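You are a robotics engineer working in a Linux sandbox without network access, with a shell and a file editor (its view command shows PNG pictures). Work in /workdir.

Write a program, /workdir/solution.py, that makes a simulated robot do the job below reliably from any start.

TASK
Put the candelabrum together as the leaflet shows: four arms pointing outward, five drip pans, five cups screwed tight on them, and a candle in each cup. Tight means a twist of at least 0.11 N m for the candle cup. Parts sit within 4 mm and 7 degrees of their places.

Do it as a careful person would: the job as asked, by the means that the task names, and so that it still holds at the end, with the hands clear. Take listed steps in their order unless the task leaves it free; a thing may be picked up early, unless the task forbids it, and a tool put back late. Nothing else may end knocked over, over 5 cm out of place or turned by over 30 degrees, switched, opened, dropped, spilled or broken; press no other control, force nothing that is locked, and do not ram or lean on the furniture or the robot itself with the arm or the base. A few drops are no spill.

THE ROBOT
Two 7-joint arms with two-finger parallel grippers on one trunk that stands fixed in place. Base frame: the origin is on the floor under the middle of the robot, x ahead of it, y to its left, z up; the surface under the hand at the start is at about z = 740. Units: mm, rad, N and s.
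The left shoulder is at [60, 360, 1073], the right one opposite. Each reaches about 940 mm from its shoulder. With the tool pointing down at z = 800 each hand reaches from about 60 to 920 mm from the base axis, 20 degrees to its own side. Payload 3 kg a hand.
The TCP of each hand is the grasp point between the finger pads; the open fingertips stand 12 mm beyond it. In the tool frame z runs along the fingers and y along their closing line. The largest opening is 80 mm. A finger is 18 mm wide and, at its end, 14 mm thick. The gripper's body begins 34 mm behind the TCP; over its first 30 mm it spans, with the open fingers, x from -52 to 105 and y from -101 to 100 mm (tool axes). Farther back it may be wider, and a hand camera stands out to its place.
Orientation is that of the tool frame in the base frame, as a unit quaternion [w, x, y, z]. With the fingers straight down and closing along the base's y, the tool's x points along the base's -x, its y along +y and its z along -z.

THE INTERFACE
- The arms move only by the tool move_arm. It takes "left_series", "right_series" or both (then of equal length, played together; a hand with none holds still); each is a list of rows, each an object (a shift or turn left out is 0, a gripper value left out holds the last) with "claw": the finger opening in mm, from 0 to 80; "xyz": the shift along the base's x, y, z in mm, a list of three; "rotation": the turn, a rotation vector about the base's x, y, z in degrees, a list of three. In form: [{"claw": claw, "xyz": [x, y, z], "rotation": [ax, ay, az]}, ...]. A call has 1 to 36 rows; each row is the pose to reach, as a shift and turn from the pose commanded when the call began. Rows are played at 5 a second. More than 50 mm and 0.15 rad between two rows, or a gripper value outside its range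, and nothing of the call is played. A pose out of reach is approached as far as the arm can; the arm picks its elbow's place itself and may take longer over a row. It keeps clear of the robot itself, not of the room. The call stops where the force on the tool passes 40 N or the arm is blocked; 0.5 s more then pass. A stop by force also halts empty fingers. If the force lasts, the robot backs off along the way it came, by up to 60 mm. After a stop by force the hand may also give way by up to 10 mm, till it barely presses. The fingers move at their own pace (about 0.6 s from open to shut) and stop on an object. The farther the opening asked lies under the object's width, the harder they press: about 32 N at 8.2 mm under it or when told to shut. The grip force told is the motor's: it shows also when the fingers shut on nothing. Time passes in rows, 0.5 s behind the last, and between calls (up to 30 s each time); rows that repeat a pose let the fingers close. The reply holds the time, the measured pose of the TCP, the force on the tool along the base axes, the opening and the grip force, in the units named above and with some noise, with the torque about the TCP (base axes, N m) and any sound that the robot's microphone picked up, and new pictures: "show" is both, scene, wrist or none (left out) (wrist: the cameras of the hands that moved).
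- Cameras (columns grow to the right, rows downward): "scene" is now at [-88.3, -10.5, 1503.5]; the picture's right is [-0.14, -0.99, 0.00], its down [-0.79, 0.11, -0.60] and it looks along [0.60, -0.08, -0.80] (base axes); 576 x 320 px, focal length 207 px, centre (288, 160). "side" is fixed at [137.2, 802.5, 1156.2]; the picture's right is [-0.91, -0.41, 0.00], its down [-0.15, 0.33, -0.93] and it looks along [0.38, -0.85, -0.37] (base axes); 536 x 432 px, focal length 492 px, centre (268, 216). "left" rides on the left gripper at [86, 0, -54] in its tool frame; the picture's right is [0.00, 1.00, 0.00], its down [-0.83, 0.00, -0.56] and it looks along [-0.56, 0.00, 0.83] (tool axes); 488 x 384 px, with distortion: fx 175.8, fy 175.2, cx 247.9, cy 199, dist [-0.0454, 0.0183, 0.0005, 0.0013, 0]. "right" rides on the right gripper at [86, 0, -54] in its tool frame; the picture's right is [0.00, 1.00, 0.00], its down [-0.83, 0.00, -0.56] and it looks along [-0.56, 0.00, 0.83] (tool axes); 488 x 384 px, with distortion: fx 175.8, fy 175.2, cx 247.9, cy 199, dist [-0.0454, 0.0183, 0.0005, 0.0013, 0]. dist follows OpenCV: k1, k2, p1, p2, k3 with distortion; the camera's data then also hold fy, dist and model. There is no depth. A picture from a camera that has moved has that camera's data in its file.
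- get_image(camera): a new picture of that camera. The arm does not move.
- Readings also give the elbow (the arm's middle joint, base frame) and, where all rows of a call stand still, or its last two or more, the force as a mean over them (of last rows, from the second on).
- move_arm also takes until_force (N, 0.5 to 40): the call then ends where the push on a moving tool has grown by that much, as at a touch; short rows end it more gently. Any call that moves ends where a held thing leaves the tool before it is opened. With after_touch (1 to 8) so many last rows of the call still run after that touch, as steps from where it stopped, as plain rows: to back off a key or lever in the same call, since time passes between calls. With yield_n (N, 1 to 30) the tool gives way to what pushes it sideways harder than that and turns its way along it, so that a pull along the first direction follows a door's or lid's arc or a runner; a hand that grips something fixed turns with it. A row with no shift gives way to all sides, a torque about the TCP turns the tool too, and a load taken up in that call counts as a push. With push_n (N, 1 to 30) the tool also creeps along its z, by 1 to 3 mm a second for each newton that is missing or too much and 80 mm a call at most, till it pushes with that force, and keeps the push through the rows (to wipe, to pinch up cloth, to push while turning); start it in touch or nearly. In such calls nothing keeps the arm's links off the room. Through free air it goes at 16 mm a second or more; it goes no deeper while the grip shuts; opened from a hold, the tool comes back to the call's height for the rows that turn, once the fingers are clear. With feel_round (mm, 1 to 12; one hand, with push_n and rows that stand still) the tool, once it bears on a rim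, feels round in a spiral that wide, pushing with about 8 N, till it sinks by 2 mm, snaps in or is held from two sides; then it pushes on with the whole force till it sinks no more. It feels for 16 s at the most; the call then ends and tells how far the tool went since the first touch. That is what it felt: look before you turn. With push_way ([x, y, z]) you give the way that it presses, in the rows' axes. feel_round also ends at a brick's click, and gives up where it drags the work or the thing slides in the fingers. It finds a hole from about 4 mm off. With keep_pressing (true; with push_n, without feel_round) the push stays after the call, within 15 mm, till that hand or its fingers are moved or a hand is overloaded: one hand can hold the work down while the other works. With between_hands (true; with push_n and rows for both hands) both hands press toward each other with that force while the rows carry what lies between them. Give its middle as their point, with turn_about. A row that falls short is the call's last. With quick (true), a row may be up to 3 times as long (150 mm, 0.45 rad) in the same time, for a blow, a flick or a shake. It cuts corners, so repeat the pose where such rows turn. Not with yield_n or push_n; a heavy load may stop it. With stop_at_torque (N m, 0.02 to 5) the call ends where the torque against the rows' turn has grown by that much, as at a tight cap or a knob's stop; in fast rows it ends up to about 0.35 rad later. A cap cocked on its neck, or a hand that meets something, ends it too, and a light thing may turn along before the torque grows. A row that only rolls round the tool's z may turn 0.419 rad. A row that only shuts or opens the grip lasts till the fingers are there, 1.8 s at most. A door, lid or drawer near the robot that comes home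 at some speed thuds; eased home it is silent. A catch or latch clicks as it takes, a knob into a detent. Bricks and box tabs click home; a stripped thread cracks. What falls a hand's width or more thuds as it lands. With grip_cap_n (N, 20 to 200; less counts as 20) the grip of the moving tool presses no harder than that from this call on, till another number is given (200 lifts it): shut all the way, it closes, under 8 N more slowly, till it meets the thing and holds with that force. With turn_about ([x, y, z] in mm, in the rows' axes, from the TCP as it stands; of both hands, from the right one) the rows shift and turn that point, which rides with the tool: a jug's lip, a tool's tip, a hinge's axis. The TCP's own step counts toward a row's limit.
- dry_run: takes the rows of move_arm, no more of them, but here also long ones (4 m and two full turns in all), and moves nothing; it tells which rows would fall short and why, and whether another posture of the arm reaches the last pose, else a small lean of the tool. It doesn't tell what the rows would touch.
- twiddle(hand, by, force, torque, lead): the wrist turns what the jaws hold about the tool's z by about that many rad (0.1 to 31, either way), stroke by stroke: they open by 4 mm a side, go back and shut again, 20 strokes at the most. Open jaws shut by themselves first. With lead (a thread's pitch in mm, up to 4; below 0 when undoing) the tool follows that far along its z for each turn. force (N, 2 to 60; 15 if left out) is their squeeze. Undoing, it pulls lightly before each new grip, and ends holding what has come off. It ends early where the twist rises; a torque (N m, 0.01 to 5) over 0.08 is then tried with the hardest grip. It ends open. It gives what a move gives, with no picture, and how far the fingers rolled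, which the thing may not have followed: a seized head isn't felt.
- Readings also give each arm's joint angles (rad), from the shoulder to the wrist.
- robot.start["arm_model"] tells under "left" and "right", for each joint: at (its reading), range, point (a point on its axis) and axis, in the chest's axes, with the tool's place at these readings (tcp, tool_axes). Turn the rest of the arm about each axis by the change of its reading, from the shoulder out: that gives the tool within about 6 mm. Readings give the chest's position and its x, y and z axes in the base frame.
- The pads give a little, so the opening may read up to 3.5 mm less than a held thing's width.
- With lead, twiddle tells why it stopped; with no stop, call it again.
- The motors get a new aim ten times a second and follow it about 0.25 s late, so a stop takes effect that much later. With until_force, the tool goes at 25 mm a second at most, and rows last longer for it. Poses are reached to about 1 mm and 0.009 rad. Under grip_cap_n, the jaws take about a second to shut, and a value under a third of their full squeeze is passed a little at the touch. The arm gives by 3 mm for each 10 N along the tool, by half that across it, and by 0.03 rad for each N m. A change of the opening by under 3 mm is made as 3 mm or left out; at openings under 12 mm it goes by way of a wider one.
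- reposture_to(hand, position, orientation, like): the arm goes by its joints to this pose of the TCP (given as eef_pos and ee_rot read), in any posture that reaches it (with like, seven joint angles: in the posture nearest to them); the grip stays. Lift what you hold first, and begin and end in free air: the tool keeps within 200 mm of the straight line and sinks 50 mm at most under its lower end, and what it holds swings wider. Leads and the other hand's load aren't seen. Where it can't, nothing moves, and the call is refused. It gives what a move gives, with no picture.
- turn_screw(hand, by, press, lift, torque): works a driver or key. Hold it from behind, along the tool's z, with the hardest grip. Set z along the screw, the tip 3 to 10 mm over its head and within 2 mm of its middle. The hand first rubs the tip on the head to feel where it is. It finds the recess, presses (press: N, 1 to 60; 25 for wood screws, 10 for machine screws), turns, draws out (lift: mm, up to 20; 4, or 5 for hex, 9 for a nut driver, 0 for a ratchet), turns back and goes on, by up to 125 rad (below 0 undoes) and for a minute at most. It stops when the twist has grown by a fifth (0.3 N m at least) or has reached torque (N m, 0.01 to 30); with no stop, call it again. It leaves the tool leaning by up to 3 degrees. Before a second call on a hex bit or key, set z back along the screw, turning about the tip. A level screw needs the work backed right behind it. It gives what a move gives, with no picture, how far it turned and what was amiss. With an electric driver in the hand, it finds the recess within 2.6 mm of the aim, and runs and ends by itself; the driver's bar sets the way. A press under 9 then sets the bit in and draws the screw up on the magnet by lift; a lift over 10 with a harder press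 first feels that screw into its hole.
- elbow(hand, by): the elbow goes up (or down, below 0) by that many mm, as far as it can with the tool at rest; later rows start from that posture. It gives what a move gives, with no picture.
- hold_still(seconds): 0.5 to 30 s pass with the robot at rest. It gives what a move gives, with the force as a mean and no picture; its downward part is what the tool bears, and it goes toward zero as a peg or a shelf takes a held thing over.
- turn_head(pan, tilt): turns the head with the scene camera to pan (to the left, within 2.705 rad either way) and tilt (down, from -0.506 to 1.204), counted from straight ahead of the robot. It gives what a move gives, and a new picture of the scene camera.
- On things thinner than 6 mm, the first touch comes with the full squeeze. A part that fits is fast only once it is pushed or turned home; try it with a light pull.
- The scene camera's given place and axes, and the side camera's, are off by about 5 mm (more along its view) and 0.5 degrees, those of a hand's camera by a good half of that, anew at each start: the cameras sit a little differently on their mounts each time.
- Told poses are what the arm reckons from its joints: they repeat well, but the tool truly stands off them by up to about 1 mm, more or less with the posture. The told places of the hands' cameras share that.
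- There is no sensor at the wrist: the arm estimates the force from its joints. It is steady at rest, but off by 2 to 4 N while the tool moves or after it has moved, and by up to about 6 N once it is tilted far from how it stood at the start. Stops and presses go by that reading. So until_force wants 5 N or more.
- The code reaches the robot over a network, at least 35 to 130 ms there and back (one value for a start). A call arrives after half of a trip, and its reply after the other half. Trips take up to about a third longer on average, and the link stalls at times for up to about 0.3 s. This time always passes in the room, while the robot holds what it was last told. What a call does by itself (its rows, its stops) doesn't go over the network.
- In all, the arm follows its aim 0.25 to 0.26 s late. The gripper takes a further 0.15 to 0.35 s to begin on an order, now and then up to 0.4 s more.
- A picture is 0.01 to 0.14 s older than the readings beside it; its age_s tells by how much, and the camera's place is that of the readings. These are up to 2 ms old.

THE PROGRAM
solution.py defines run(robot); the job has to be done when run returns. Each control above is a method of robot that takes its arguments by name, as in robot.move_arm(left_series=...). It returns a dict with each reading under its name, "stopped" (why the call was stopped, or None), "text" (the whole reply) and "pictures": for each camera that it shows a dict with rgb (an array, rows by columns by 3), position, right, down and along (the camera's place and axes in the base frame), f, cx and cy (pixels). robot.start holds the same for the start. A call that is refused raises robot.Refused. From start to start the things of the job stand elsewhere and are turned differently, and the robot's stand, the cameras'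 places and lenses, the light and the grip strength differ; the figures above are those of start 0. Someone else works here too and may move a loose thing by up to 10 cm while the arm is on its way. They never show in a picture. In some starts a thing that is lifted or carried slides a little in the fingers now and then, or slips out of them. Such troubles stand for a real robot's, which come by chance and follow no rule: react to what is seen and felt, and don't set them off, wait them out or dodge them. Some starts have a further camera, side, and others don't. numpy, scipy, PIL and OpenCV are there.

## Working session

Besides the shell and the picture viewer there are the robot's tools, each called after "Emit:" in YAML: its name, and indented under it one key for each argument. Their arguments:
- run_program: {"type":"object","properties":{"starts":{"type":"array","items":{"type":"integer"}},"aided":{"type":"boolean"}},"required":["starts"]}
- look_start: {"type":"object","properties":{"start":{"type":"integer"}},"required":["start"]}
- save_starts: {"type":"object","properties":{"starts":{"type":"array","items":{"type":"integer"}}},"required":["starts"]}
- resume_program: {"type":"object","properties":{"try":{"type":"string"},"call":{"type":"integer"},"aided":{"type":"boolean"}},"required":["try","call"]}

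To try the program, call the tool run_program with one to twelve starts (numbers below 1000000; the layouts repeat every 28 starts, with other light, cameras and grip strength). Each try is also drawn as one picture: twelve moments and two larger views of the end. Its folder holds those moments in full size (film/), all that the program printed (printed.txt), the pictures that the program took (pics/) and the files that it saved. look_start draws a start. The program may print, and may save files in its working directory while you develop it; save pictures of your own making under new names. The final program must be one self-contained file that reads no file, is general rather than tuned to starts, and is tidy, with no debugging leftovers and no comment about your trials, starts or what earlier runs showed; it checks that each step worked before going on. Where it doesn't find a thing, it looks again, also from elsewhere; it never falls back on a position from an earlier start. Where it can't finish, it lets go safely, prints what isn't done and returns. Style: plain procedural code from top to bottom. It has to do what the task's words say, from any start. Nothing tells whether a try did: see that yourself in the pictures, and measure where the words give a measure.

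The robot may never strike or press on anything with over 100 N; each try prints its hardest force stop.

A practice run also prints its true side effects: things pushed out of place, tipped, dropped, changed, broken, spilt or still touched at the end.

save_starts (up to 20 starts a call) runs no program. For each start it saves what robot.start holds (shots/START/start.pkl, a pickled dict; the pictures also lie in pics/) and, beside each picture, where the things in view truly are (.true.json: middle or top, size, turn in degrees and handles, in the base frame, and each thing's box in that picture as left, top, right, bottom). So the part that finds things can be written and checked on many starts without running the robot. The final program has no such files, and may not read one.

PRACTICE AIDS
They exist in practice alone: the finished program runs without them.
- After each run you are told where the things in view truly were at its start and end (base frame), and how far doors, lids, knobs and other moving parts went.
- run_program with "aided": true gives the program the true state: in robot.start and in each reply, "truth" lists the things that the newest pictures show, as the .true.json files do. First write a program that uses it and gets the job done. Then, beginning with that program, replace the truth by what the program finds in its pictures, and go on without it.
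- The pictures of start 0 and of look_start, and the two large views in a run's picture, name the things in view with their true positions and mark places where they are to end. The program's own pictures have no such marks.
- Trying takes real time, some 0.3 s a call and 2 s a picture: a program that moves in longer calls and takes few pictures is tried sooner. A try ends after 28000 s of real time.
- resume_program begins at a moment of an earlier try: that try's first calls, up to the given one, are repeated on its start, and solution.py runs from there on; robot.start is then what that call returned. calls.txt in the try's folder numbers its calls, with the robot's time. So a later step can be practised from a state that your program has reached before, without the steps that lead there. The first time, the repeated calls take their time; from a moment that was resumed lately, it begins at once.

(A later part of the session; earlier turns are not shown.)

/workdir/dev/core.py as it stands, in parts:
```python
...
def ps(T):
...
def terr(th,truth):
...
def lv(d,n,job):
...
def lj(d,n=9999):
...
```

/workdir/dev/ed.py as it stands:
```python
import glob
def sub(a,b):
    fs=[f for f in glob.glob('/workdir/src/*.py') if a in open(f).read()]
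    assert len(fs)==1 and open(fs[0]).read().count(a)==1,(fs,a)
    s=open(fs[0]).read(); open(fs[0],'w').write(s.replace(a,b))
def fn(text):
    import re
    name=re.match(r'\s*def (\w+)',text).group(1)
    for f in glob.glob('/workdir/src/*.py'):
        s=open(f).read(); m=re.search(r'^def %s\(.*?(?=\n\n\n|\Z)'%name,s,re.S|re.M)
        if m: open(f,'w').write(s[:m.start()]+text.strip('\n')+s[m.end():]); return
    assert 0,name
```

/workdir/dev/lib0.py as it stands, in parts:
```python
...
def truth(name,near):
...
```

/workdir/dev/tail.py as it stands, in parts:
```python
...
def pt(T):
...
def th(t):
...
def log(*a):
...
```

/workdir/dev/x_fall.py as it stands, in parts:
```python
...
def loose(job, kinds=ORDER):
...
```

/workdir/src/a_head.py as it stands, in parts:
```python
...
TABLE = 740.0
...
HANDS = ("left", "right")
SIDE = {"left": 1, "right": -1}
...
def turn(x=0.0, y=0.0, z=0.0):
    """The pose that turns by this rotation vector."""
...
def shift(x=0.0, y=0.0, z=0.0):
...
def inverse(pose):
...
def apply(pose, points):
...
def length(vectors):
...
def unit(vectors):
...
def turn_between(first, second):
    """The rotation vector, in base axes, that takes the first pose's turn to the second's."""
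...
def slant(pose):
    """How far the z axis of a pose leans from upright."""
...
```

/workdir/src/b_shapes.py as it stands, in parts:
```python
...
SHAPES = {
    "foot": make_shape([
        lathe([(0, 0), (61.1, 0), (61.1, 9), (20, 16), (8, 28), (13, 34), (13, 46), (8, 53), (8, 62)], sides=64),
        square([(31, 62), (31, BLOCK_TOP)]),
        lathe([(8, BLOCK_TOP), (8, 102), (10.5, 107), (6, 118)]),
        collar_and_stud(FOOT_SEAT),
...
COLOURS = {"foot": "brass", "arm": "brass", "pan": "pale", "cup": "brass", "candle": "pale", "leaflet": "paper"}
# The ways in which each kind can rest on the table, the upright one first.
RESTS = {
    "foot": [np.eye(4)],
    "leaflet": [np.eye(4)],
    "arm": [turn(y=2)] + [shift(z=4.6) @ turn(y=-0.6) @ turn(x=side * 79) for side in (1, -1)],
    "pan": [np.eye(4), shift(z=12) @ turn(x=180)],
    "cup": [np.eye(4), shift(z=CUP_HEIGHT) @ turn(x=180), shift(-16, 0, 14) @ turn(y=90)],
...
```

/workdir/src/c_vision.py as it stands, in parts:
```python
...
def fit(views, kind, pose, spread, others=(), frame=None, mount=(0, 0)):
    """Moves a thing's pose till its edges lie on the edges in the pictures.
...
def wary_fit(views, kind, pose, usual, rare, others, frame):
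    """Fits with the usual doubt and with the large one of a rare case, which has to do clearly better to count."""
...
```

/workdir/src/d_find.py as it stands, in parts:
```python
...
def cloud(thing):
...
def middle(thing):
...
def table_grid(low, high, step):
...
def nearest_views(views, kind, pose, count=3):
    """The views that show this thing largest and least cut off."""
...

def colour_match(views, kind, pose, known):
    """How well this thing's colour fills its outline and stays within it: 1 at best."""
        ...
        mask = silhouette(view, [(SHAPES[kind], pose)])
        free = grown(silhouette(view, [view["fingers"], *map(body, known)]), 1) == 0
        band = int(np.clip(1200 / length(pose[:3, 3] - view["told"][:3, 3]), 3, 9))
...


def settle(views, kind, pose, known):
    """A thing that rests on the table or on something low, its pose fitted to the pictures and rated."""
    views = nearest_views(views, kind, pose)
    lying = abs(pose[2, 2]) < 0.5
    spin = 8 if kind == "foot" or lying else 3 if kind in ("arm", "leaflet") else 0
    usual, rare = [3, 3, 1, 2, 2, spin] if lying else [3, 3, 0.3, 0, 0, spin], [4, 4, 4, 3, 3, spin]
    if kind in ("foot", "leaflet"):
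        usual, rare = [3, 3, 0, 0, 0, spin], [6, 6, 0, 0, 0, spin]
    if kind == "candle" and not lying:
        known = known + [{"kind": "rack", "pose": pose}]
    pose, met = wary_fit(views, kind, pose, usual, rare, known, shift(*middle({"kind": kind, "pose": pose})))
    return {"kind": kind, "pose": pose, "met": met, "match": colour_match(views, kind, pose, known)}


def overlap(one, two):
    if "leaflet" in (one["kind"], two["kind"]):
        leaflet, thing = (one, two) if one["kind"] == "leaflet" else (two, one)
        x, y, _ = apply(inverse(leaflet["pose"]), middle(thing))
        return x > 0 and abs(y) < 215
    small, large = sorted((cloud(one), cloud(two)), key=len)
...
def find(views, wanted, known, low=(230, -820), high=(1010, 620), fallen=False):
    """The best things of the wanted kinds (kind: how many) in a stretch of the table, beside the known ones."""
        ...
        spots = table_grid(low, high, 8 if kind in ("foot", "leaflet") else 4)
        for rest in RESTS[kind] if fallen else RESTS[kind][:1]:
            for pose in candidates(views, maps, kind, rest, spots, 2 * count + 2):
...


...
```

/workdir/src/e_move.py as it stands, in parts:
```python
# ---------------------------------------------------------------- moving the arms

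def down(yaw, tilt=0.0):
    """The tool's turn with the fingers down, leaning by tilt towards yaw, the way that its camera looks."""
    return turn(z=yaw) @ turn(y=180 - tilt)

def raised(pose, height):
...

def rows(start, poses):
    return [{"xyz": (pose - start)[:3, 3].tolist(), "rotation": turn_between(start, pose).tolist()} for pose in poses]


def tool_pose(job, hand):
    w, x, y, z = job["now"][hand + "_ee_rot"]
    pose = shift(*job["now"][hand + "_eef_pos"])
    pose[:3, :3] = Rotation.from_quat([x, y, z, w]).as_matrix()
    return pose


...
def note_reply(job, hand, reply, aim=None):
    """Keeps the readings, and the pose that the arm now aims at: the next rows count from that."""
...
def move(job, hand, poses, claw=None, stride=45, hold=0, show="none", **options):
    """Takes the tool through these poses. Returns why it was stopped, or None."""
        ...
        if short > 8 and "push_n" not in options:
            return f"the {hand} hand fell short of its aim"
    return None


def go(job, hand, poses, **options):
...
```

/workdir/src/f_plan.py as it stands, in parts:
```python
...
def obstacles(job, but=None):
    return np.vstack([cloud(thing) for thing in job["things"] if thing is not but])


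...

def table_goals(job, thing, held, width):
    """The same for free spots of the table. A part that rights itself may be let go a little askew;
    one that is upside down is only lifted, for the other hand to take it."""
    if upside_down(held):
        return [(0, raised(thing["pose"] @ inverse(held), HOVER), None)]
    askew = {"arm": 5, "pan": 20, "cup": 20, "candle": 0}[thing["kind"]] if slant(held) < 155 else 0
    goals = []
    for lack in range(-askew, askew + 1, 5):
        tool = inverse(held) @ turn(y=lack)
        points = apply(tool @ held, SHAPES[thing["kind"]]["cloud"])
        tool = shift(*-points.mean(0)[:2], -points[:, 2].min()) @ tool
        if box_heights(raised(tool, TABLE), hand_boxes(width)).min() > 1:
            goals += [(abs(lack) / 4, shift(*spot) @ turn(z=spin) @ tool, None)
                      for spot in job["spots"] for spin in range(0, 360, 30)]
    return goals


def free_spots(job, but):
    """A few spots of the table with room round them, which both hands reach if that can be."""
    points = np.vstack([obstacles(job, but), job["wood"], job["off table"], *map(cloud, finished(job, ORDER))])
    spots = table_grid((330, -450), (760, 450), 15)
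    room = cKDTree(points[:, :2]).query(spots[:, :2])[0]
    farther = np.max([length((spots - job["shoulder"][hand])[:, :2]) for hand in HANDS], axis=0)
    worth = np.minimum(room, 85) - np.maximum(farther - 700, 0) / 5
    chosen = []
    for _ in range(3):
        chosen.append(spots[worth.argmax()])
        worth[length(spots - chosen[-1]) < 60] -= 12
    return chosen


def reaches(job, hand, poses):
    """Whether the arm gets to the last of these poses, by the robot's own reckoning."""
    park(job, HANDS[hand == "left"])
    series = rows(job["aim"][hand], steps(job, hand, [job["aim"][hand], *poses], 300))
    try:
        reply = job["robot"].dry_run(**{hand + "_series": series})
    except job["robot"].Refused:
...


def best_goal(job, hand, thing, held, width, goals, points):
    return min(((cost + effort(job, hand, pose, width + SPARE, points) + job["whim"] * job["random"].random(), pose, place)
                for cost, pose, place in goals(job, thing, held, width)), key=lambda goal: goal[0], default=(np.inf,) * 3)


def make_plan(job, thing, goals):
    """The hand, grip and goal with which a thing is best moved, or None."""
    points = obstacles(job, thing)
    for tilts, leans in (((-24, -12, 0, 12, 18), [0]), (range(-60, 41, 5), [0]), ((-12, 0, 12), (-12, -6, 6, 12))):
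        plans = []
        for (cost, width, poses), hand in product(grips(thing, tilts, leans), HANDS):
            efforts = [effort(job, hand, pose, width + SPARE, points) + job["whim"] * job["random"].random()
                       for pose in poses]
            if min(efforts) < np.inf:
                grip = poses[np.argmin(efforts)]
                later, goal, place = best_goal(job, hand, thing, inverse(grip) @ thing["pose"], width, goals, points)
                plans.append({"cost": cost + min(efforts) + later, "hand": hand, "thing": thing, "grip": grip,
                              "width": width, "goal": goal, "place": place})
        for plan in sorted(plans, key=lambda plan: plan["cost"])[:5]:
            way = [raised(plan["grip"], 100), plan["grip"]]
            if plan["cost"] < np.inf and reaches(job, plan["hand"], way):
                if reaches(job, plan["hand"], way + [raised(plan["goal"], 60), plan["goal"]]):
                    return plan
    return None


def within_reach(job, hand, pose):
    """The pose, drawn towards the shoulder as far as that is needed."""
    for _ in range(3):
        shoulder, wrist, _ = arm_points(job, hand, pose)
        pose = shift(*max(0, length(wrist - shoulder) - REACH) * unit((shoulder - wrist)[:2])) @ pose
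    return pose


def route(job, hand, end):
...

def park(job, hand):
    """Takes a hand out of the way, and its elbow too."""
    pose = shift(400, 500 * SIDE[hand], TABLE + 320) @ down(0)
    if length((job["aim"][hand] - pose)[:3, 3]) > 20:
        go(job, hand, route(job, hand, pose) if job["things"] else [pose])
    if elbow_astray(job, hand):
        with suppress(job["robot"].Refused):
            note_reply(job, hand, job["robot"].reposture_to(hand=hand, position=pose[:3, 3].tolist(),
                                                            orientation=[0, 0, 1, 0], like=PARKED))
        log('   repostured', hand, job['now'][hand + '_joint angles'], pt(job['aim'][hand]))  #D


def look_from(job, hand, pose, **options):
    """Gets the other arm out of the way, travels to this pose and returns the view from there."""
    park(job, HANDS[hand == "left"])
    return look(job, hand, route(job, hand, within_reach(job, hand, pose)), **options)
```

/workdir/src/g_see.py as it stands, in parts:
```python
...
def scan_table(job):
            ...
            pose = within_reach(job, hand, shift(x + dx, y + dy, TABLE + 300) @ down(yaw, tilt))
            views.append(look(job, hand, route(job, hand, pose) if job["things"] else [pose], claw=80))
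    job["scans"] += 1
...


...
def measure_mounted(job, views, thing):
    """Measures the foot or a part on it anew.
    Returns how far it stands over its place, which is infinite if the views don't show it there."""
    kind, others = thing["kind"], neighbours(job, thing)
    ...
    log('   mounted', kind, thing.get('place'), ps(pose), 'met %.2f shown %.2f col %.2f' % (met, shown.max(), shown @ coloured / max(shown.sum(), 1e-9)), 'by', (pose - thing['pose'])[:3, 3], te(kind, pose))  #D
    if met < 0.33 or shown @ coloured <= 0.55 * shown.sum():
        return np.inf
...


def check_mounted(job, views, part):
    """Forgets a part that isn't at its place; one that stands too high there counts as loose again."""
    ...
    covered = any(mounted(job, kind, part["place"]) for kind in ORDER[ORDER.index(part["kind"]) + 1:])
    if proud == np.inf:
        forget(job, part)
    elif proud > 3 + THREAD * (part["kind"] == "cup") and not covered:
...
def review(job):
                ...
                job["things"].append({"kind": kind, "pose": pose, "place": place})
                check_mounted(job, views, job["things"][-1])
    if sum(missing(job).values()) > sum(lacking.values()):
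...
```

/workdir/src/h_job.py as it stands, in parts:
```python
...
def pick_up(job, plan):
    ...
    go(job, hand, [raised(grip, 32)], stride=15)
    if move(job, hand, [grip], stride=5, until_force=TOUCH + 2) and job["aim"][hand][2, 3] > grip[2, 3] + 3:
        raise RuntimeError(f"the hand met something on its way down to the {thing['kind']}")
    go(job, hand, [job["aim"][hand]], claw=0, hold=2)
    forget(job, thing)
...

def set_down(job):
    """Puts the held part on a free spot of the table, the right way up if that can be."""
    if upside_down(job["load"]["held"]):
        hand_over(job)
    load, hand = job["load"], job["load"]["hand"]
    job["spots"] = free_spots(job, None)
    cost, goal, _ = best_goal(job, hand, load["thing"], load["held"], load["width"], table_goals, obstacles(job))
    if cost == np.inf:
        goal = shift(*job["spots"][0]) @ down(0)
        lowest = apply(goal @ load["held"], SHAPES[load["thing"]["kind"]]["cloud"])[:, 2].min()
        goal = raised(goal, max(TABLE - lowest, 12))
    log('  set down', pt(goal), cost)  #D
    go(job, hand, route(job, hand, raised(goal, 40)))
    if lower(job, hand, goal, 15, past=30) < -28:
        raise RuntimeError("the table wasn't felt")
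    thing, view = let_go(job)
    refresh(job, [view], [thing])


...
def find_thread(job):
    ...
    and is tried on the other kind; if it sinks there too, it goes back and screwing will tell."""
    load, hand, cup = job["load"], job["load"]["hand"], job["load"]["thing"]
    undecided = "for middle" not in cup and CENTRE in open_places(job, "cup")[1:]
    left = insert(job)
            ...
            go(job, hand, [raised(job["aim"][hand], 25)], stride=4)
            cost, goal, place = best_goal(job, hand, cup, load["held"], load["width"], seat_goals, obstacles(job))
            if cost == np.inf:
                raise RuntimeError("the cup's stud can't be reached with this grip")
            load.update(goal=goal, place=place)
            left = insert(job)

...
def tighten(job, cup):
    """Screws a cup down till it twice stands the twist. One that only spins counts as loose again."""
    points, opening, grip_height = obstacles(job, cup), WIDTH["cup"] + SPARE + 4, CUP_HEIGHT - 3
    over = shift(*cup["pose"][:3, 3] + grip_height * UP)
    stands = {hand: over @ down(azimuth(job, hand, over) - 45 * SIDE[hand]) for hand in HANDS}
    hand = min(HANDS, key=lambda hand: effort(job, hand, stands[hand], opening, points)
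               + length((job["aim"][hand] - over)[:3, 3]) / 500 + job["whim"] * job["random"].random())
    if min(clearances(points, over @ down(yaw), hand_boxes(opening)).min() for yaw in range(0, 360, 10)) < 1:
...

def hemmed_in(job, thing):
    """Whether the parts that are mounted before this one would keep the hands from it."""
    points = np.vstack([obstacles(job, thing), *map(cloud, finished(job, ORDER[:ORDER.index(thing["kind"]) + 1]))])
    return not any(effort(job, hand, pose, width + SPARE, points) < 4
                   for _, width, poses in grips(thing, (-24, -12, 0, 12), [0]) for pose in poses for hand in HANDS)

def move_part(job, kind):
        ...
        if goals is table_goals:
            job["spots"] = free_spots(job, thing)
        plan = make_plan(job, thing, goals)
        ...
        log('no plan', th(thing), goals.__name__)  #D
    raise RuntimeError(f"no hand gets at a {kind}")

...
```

```bash
cd /workdir/dev && cat > e1.py <<'E'
from ed import *
# rows: rotation vectors run on past half a turn
fn('''
def rows(start, poses):
    """The poses as rows that count from the start; their turns run on past half a turn."""
    series, last = [], np.zeros(3)
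    for pose in poses:
        twist = turn_between(start, pose)
        last = min((twist, twist - 360 * unit(twist)), key=lambda option: length(option - last))
        series.append({"xyz": (pose - start)[:3, 3].tolist(), "rotation": last.tolist()})
    return series
''')
fn('''
def table_goals(job, thing, held, width):
    """The same for the free stands on the table. A part that rights itself may be let go a little askew;
    one that is upside down is only lifted, for the other hand to take it."""
    if upside_down(held):
        return [(0, raised(thing["pose"] @ inverse(held), HOVER), None)]
    askew = {"arm": 5, "pan": 20, "cup": 20, "candle": 0}[thing["kind"]] if slant(held) < 155 else 0
    goals = []
    for lack in range(-askew, askew + 1, 5):
        tool = inverse(held) @ turn(y=lack)
        points = apply(tool @ held, SHAPES[thing["kind"]]["cloud"])
        tool = shift(*-points.mean(0)[:2], -points[:, 2].min()) @ tool
        if box_heights(raised(tool, TABLE), hand_boxes(width)).min() > 1:
            goals += [(cost + abs(lack) / 4, stand @ tool, None) for cost, stand in job["stands"]]
    return goals


def later_obstacles(job, thing):
    """What will be in the way when this part's turn has come."""
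    parts = finished(job, ORDER[:ORDER.index(thing["kind"]) + 1])
    return np.vstack([obstacles(job, thing), *map(cloud, parts)])


def grip_efforts(job, thing, points):
    """How awkward each of the plain grips on a thing is, for either hand."""
    return [min(effort(job, hand, pose, width + SPARE, points) for pose in poses)
            for (_, width, poses), hand in product(grips(thing, (-24, -12, 0, 12), [0]), HANDS)
            if width == WIDTH[thing["kind"]]]
''')
fn('''
def free_spots(job, but):
    """Places on the table with room round them, as (how awkward it is to take this part from there, pose)."""
    kind, points = thing["kind"], later_obstacles(job, thing)
    taken = cKDTree(np.vstack([points, job["wood"], job["off table"]])[:, :2])
    spots = table_grid((330, -450), (760, 450), 15)
    farther = np.max([length((spots - job["shoulder"][hand])[:, :2]) for hand in HANDS], axis=0)
    lack = np.maximum(85 - taken.query(spots[:, :2])[0], 0) / 15 + np.maximum(farther - 700, 0) / 75
    stands, centred = [], shift(*-SHAPES[kind]["cloud"].mean(0)[:2])
    for _ in range(4):
        best = lack.argmin()
        for yaw in range(0, 360, 30):
            part = {"kind": kind, "pose": shift(*spots[best]) @ turn(z=yaw) @ centred}
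            if kind == "arm" or yaw == 0:
                room = taken.query(cloud(part)[:, :2])[0].min()
                cost = lack[best] + np.minimum(sorted(grip_efforts(job, part, points))[:8], 12).mean() + 20 / (room + 1)
            stands.append((cost, part["pose"] @ inverse(centred)))
        lack[length(spots - spots[best]) < 70] += 2
    return sorted(stands, key=lambda stand: stand[0])[:36]
''')
sub('def free_spots(job, but):','def free_stands(job, thing):')
fn('''
def best_goal(job, hand, thing, held, width, goals, points):
    """The goals that this hand can come down to, the least awkward first."""
    ranked = [(cost + effort(job, hand, pose, width + SPARE, points) + whim(job), pose, place)
              for cost, pose, place in goals(job, thing, held, width)]
    return sorted((goal for goal in ranked if goal[0] < np.inf), key=lambda goal: goal[0])
''')
sub('def best_goal(','''def whim(job):
    """A random cost that grows while the job doesn't get ahead, so that other ways get tried."""
    return job["whim"] * job["random"].random()


def ranked_goals(''')
fn('''
def make_plan(job, thing, goals):
    """The hand, grip and goal with which a thing is best moved, or None."""
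    points = obstacles(job, thing)
    for tilts, leans in (((-24, -12, 0, 12, 18), [0]), (range(-60, 41, 5), [0]), ((-12, 0, 12), (-12, -6, 6, 12))):
        plans = []
        for (cost, width, poses), hand in product(grips(thing, tilts, leans), HANDS):
            efforts = [effort(job, hand, pose, width + SPARE, points) + whim(job) for pose in poses]
            if min(efforts) < np.inf:
                grip = poses[np.argmin(efforts)]
                ranked = ranked_goals(job, hand, thing, inverse(grip) @ thing["pose"], width, goals, points)
                plans += [{"cost": cost + min(efforts) + later, "hand": hand, "thing": thing, "grip": grip,
                           "width": width, "goal": goal, "place": place} for later, goal, place in ranked[:2]]
        for plan in sorted(plans, key=lambda plan: plan["cost"])[:10]:
            way = [raised(plan["grip"], 100), plan["grip"]]
            if reaches(job, plan["hand"], way) and reaches(job, plan["hand"], way + coming_down(plan["goal"])):
                return plan
    return None


def choose_goal(job, goals):
    """Gives the held part the best of these goals that the arm reaches. Returns whether there is one."""
    load, hand = job["load"], job["load"]["hand"]
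    for _, goal, place in ranked_goals(job, hand, load["thing"], load["held"], load["width"], goals, obstacles(job))[:30]:
        if reaches(job, hand, coming_down(goal)):
            load.update(goal=goal, place=place)
            return True
    return False
''')
sub('''            way = [raised(plan["grip"], 100), plan["grip"]]
''','''            way = coming_down(plan["grip"])
''')
sub('def reaches(job','''def coming_down(pose):
    return [raised(pose, 70), pose]


def reaches(job''')
fn('''
def park(job, hand):
    """Takes a hand out of the way, and its elbow too. An arm that is wedged in its joints goes by its joints."""
    pose = shift(400, 500 * SIDE[hand], TABLE + 320) @ down(0)
    stopped = length((job["aim"][hand] - pose)[:3, 3]) > 20 and move(job, hand, route(job, hand, pose))
    if stopped and stopped != FELL_SHORT:
        raise RuntimeError(stopped)
    if stopped or elbow_astray(job, hand):
        with suppress(job["robot"].Refused):
            note_reply(job, hand, job["robot"].reposture_to(hand=hand, position=pose[:3, 3].tolist(),
                                                            orientation=[0, 0, 1, 0], like=PARKED))
        log('   repostured', hand, job['now'][hand + '_joint angles'], pt(job['aim'][hand]))  #D
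    if length((job["aim"][hand] - pose)[:3, 3]) > 150:
        raise RuntimeError(f"the {hand} hand can't get out of the way")
''')
sub('''            return f"the {hand} hand fell short of its aim"''','''            return FELL_SHORT''')
sub('''# ---------------------------------------------------------------- moving the arms
''','''# ---------------------------------------------------------------- moving the arms

FELL_SHORT = "the hand fell short of its aim"

''')
sub('''    return np.vstack([cloud(thing) for thing in job["things"] if thing is not but])''',
    '''    return np.vstack([np.zeros((0, 3))] + [cloud(thing) for thing in job["things"] if thing is not but])''')
sub('''route(job, hand, pose) if job["things"] else [pose], claw=80''','''route(job, hand, pose), claw=80''')
fn('''
def set_down(job):
    """Puts the held part on a free spot of the table, the right way up if that can be."""
    if upside_down(job["load"]["held"]):
        hand_over(job)
    load, hand = job["load"], job["load"]["hand"]
    job["stands"] = free_stands(job, load["thing"])
    if not choose_goal(job, table_goals):
        goal = shift(*job["stands"][0][1][:3, 3]) @ down(0)
        points = apply(goal @ load["held"], SHAPES[load["thing"]["kind"]]["cloud"]) - goal[:3, 3]
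        load["goal"] = shift(*-points.mean(0)[:2], max(-points[:, 2].min(), 12)) @ goal
    log('  set down', pt(load['goal']))  #D
    go(job, hand, route(job, hand, raised(load["goal"], 40)))
    if lower(job, hand, load["goal"], 15, past=30) < -28:
        raise RuntimeError("the table wasn't felt")
    thing, view = let_go(job)
    refresh(job, [view], [thing])
''')
sub('''            cost, goal, place = best_goal(job, hand, cup, load["held"], load["width"], seat_goals, obstacles(job))
            if cost == np.inf:
                raise RuntimeError("the cup's stud can't be reached with this grip")
            load.update(goal=goal, place=place)
''','''            if not choose_goal(job, seat_goals):
                raise RuntimeError("the cup's stud can't be reached with this grip")
''')
sub('''    load, hand, cup = job["load"], job["load"]["hand"], job["load"]["thing"]
    undecided''','''    hand, cup = job["load"]["hand"], job["load"]["thing"]
    undecided''')
fn('''
def hemmed_in(job, thing):
    """Whether the parts that are mounted before this one would keep the hands from it."""
    return min(grip_efforts(job, thing, later_obstacles(job, thing)), default=np.inf) > 4
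''')
sub('job["spots"] = free_spots(job, thing)','job["stands"] = free_stands(job, thing)')
sub('''CUP_HEIGHT - 3
''','''CUP_HEIGHT - 2
''')
sub('''effort(job, hand, stands[hand], opening, points)
               + length((job["aim"][hand] - over)[:3, 3]) / 500 + job["whim"] * job["random"].random())''',
'''effort(job, hand, raised(stands[hand], HOVER), opening, points)
               + length((job["aim"][hand] - over)[:3, 3]) / 500 + whim(job))''')
sub('''f"no hand gets at a {kind}"''','''f"no hand gets at any {kind}"''')
# not seen = no news
sub('''    Returns how far it stands over its place, which is infinite if the views don't show it there."""''',
'''    Returns how far it stands over its place: infinite if it isn't there, not a number if the place is out of sight."""''')
sub('''    if met < 0.33 or shown''','''    if shown.max() < 0.15:
        return np.nan
    if met < 0.33 or shown''')
E
python3 e1.py; grep -n "shown" ../runs/017_start[0-9]/log.txt | sed 's/.*mounted \([a-z]*\).*shown \([0-9.]*\).*/\1 \2/' | sort -k2 -n | head -12 | tr '\n' ';'
```

```text
foot 0.30;foot 0.32;cup 0.33;foot 0.34;foot 0.34;foot 0.34;cup 0.35;foot 0.35;foot 0.36;cup 0.37;cup 0.37;foot 0.38;
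```

```bash
cd /workdir/dev && cat > e2.py <<'E'
from ed import *
sub('''    if move(job, hand, [grip], stride=5, until_force=TOUCH + 2) and job["aim"][hand][2, 3] > grip[2, 3] + 3:
''','''    move(job, hand, [grip], stride=5, until_force=TOUCH + 2)
    if tool_pose(job, hand)[2, 3] > grip[2, 3] + 6:
''')
sub('''    "arm": [turn(y=2)] + [shift''','''    "arm": [turn(y=2), shift(z=8)] + [shift''')
sub('''# The ways in which each kind can rest on the table, the upright one first.''','''# The ways in which each kind can rest: on the table, an arm also in the jig and a candle in its rack.''')
sub('''        for rest in RESTS[kind] if fallen else RESTS[kind][:1]:''','''        for rest in [rest for rest in RESTS[kind] if fallen or slant(rest) < 5]:''')
fn('''
def settle(views, kind, pose, known):
    """A thing that rests on the table or, perhaps askew, on something low; its pose fitted to the pictures and rated."""
    views, centre = nearest_views(views, kind, pose), shift(*middle({"kind": kind, "pose": pose}))
    lying = abs(pose[2, 2]) < 0.5
    spin = 8 if kind == "foot" or lying else 3 if kind in ("arm", "leaflet") else 0
    usual, rare = [3, 3, 1, 2, 2, spin] if lying else [3, 3, 0.3, 0, 0, spin], [4, 4, 4, 3, 3, spin]
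    if kind in ("foot", "leaflet"):
        usual, rare = [3, 3, 0, 0, 0, spin], [6, 6, 0, 0, 0, spin]
    if kind == "candle" and not lying:
        known = known + [{"kind": "rack", "pose": pose}]
    best, met = wary_fit(views, kind, pose, usual, rare, known, centre)
    if met < 0.45 and kind in ORDER and colour_match(views, kind, best, known) > 0.35:
        for x, y in ((0, 0), (16, 0), (-16, 0), (0, 16), (0, -16)):
            askew = centre @ shift(z=6) @ turn(x, y) @ inverse(centre) @ pose
            askew = fit(views, kind, askew, [4, 4, 4, 7, 7, spin], list(map(body, known)), centre)
            best, met = askew if askew[1] > met + 0.08 else (best, met)
    return {"kind": kind, "pose": best, "met": met, "match": colour_match(views, kind, best, known)}
''')
sub('''def check_mounted(job, views, part):''','''def check_mounted(job, views, part, supposed=False):''')
sub('''    if proud == np.inf:
''','''    if proud == np.inf or supposed and np.isnan(proud):
''')
sub('''check_mounted(job, views, job["things"][-1])''','''check_mounted(job, views, job["things"][-1], supposed=True)''')
E
python3 e2.py; cat > t2.py <<'E'
from core import *
import core
for d in sys.argv[1:]:
    d='../runs/'+d; job=lj(d,26); ns=sorted(int(f.split('/v')[-1][:-4]) for f in glob.glob(d+'/v*.pkl'))[:20]
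    V=[lv(d,n,job) for n in ns]; truth={(t['name'],tuple(t['centre'])):t for v in V for t in v['truth'] or []}
    views=V[:8]+V[8:14][1::4]+V[14:20][1::4]
    t=time.time(); F=find(views,COUNT,job['things'][:2]); print(d,len(F),'%.0fs'%(time.time()-t))
    for f in F:
        e=terr(f,list(truth.values()))
        if f['kind']=='arm' or (e is not None and abs(e).max()>2.5) or f['met']<0.5: print('  ',th(f),e)
E
python3 t2.py 017_start2 017_start8 & python3 t2.py 017_start4 017_start9; wait
```

```text
../runs/017_start2 19 82s
   arm(544.3 -63.8 740.1 yaw -95.8 sl 2.0) m0.51 c0.87 [-0.39 -0.34  0.44  0.22]
   arm(743.5 209.1 740.8 yaw 11.9 sl 1.7) m0.54 c0.81 [-1.93 -0.11  1.44 -0.06]
   arm(508.4 237.1 740.5 yaw -80.3 sl 3.5) m0.50 c0.80 [-0.21 -0.85  0.23 -0.32]
   arm(567.5 109.4 747.5 yaw 71.1 sl 0.0) m0.41 c0.66 [ 2.4  -1.07  1.54  3.13]
../runs/017_start8 19 87s
   arm(564.8 -274.5 739.8 yaw -111.6 sl 2.0) m0.44 c0.89 [-0.45 -0.04  0.2   0.42]
   arm(836.0 134.6 739.6 yaw 179.0 sl 2.1) m0.47 c0.85 [-1.61 -0.11  0.17  0.01]
   arm(739.3 -54.9 740.0 yaw 85.9 sl 2.0) m0.47 c0.85 [-0.41 -0.25  0.38 -0.06]
   arm(448.9 -205.3 740.2 yaw 90.5 sl 2.0) m0.48 c0.58 [2.54 0.52 0.62 4.48]
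../runs/017_start4 19 87s
   arm(445.2 -28.9 739.8 yaw -103.3 sl 2.0) m0.61 c0.85 [-0.52 -0.42  0.23 -0.27]
   arm(505.3 -268.5 735.1 yaw -100.9 sl 1.3) m0.54 c0.90 [ 0.08 -1.8  -3.31  0.06]
   arm(520.0 299.8 740.6 yaw -2.2 sl 3.1) m0.57 c0.80 [-0.26 -1.    1.07  0.83]
   arm(345.2 61.1 740.6 yaw -80.2 sl 1.3) m0.62 c0.64 [ 0.09 -0.79  1.56 -0.22]
../runs/017_start9 19 84s
   arm(602.4 74.4 748.5 yaw 90.0 sl 3.5) m0.65 c0.90 [-1.26  0.64 -0.23  0.04]
   arm(684.1 322.6 740.3 yaw 171.6 sl 2.0) m0.62 c0.90 [-1.13  0.48  0.68  0.55]
   arm(726.1 18.5 739.9 yaw -172.8 sl 3.8) m0.61 c0.87 [-1.2  -0.88  0.82  0.2 ]
   arm(589.3 -260.8 739.1 yaw 28.3 sl 2.0) m0.54 c0.90 [-0.16 -0.19  0.26  0.26]
```

```bash
cd /workdir/dev && cat > e3.py <<'E'
from ed import *
fn('''
def settle(views, kind, pose, known):
    """A thing that rests on the table or, perhaps askew, on something low; its pose fitted to the pictures and rated."""
    views, centre = nearest_views(views, kind, pose), shift(*middle({"kind": kind, "pose": pose}))
    lying, bodies = abs(pose[2, 2]) < 0.5, list(map(body, known))
    spin = 8 if kind == "foot" or lying else 3 if kind in ("arm", "leaflet") else 0
    usual, rare = [3, 3, 1, 2, 2, spin] if lying else [3, 3, 0.3, 0, 0, spin], [4, 4, 4, 3, 3, spin]
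    if kind in ("foot", "leaflet"):
        usual, rare = [3, 3, 0, 0, 0, spin], [6, 6, 0, 0, 0, spin]
    if kind == "candle" and not lying:
        bodies.append((SHAPES["rack"], pose))
    best, met = fit(views, kind, pose, usual, bodies, centre)
    guesses = [(pose, rare, 0.05)]
    if met < 0.42 and kind in ORDER and colour_match(views, kind, best, bodies) > 0.45:
        guesses += [(centre @ shift(z=6) @ turn(x, y) @ inverse(centre) @ pose, [4, 4, 4, 7, 7, spin], 0.08)
                    for x, y in ((0, 0), (16, 0), (-16, 0), (0, 16), (0, -16))]
    for guess, spread, margin in guesses:
        other, its_met = fit(views, kind, guess, spread, bodies, centre)
        if its_met > met + margin and apply(other, SHAPES[kind]["cloud"])[:, 2].min() > TABLE - 2.5:
            best, met = other, its_met
    return {"kind": kind, "pose": best, "met": met, "match": colour_match(views, kind, best, bodies)}
''')
sub('def colour_match(views, kind, pose, known):','def colour_match(views, kind, pose, others):')
sub('''[view["fingers"], *map(body, known)]), 1) == 0''','''[view["fingers"], *others]), 1) == 0''')
E
python3 e3.py; python3 -m cProfile -s cumtime t2.py 017_start2 | head -32 | cut -c1-130
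```

```text
../runs/017_start2 19 28s
   arm(544.3 -63.8 740.1 yaw -95.8 sl 2.0) m0.51 c0.87 [-0.39 -0.34  0.44  0.22]
   arm(743.5 209.1 740.8 yaw 11.9 sl 1.7) m0.54 c0.81 [-1.93 -0.11  1.44 -0.06]
   arm(508.4 237.1 740.5 yaw -80.3 sl 3.5) m0.50 c0.80 [-0.21 -0.85  0.23 -0.32]
   arm(567.5 109.4 747.5 yaw 71.1 sl 0.0) m0.41 c0.66 [ 2.4  -1.07  1.54  3.13]
         4381206 function calls (4366542 primitive calls) in 28.629 seconds

   Ordered by: cumulative time

   ncalls  tottime  percall  cumtime  percall filename:lineno(function)
    387/1    0.003    0.000   28.630   28.630 {built-in method builtins.exec}
        1    0.002    0.002   28.630   28.630 t2.py:1(<module>)
        1    0.002    0.002   27.886   27.886 d_find.py:141(find)
       51    0.003    0.000   19.471    0.382 d_find.py:110(settle)
      142    0.074    0.001   18.915    0.133 c_vision.py:143(fit)
      426    1.914    0.004   10.804    0.025 c_vision.py:100(edge_evidence)
        5    0.092    0.018    8.241    1.648 d_find.py:64(candidates)
      284    2.073    0.007    8.096    0.029 d_find.py:27(colour_at)
      426    5.336    0.013    7.953    0.019 c_vision.py:127(best_jump)
    78022    4.568    0.000    4.568    0.000 {method 'reduce' of 'numpy.ufunc' objects}
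    25704    1.870    0.000    3.911    0.000 c_vision.py:36(project)
     1278    0.250    0.000    3.311    0.003 c_vision.py:83(visible_edges)
     1890    1.358    0.001    2.610    0.001 c_vision.py:64(hidden)
    10836    0.016    0.000    2.252    0.000 fromnumeric.py:51(_wrapfunc)
     2982    0.008    0.000    2.217    0.001 fromnumeric.py:1446(searchsorted)
     2982    2.202    0.001    2.202    0.001 {method 'searchsorted' of 'numpy.ndarray' objects}
    50985    1.905    0.000    1.916    0.000 a_head.py:40(apply)
     2576    1.884    0.001    1.884    0.001 {remap}
     3834    0.006    0.000    1.840    0.000 c_vision.py:111(<genexpr>)
     9856    0.022    0.000    1.557    0.000 a_head.py:44(length)
     9856    0.192    0.000    1.534    0.000 _linalg.py:2623(norm)
     5298    0.478    0.000    1.524    0.000 c_vision.py:43(in_picture)
```

```bash
cd /workdir && du -sh runs; df -h . | tail -1; python3 dev/build.py && cat > dev/t1.py <<'E'
from core import *
job=lj('../runs/017_start8',152); 
job['now']={'left_joint angles':[0]*7,'right_joint angles':[0]*7}
thing=loose(job,['arm'])[0]
t=time.time(); job['stands']=free_stands(job,thing); print(time.time()-t)
for c,p in job['stands'][:8]: print(round(c,1),ps(p))
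import core; core.reaches=lambda *a:True
p=make_plan(job,thing,table_goals); print(time.time()-t,p['hand'],pt(p['grip']),pt(p['goal']),p['cost'])
thing=loose(job,['cup'])[0]
t=time.time(); job['stands']=free_stands(job,thing); print(time.time()-t)
for c,p in job['stands'][::12]: print(round(c,1),ps(p))
p=make_plan(job,thing,table_goals); print(time.time()-t,p['hand'],pt(p['grip']),pt(p['goal']),p['cost'])
E
cd dev; python3 t1.py
```

```text
3.8G	runs
/dev/vda        252G  5.3G   76G   7% /
1548 lines
1.6666202545166016
2.2 (435.0 -180.0 740.0 yaw -30.0 sl 0.0)
2.5 (435.0 -180.0 740.0 yaw 0.0 sl 0.0)
2.5 (435.0 -180.0 740.0 yaw -60.0 sl 0.0)
2.6 (435.0 -180.0 740.0 yaw 30.0 sl 0.0)
3.0 (720.0 90.0 740.0 yaw 60.0 sl 0.0)
3.0 (720.0 90.0 740.0 yaw 30.0 sl 0.0)
3.1 (720.0 90.0 740.0 yaw 0.0 sl 0.0)
3.2 (720.0 90.0 740.0 yaw -120.0 sl 0.0)
2.739147186279297 left (402.3 -182.9 772.9 yaw -60 tilt 12 lean 0) (700.1 57.3 775.9 yaw -30 tilt 12 lean -2) 8.583504448349517
2.0896949768066406
3.3 (495.0 195.0 740.0 yaw 0.0 sl 0.0)
3.8 (720.0 30.0 740.0 yaw 0.0 sl 0.0)
5.0 (720.0 105.0 740.0 yaw 0.0 sl 0.0)
2.6405110359191895 right (652.9 -314.3 765.9 yaw 60 tilt 0 lean 0) (495.0 194.9 766.0 yaw 60 tilt 0 lean 0) 6.155574578655084
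```

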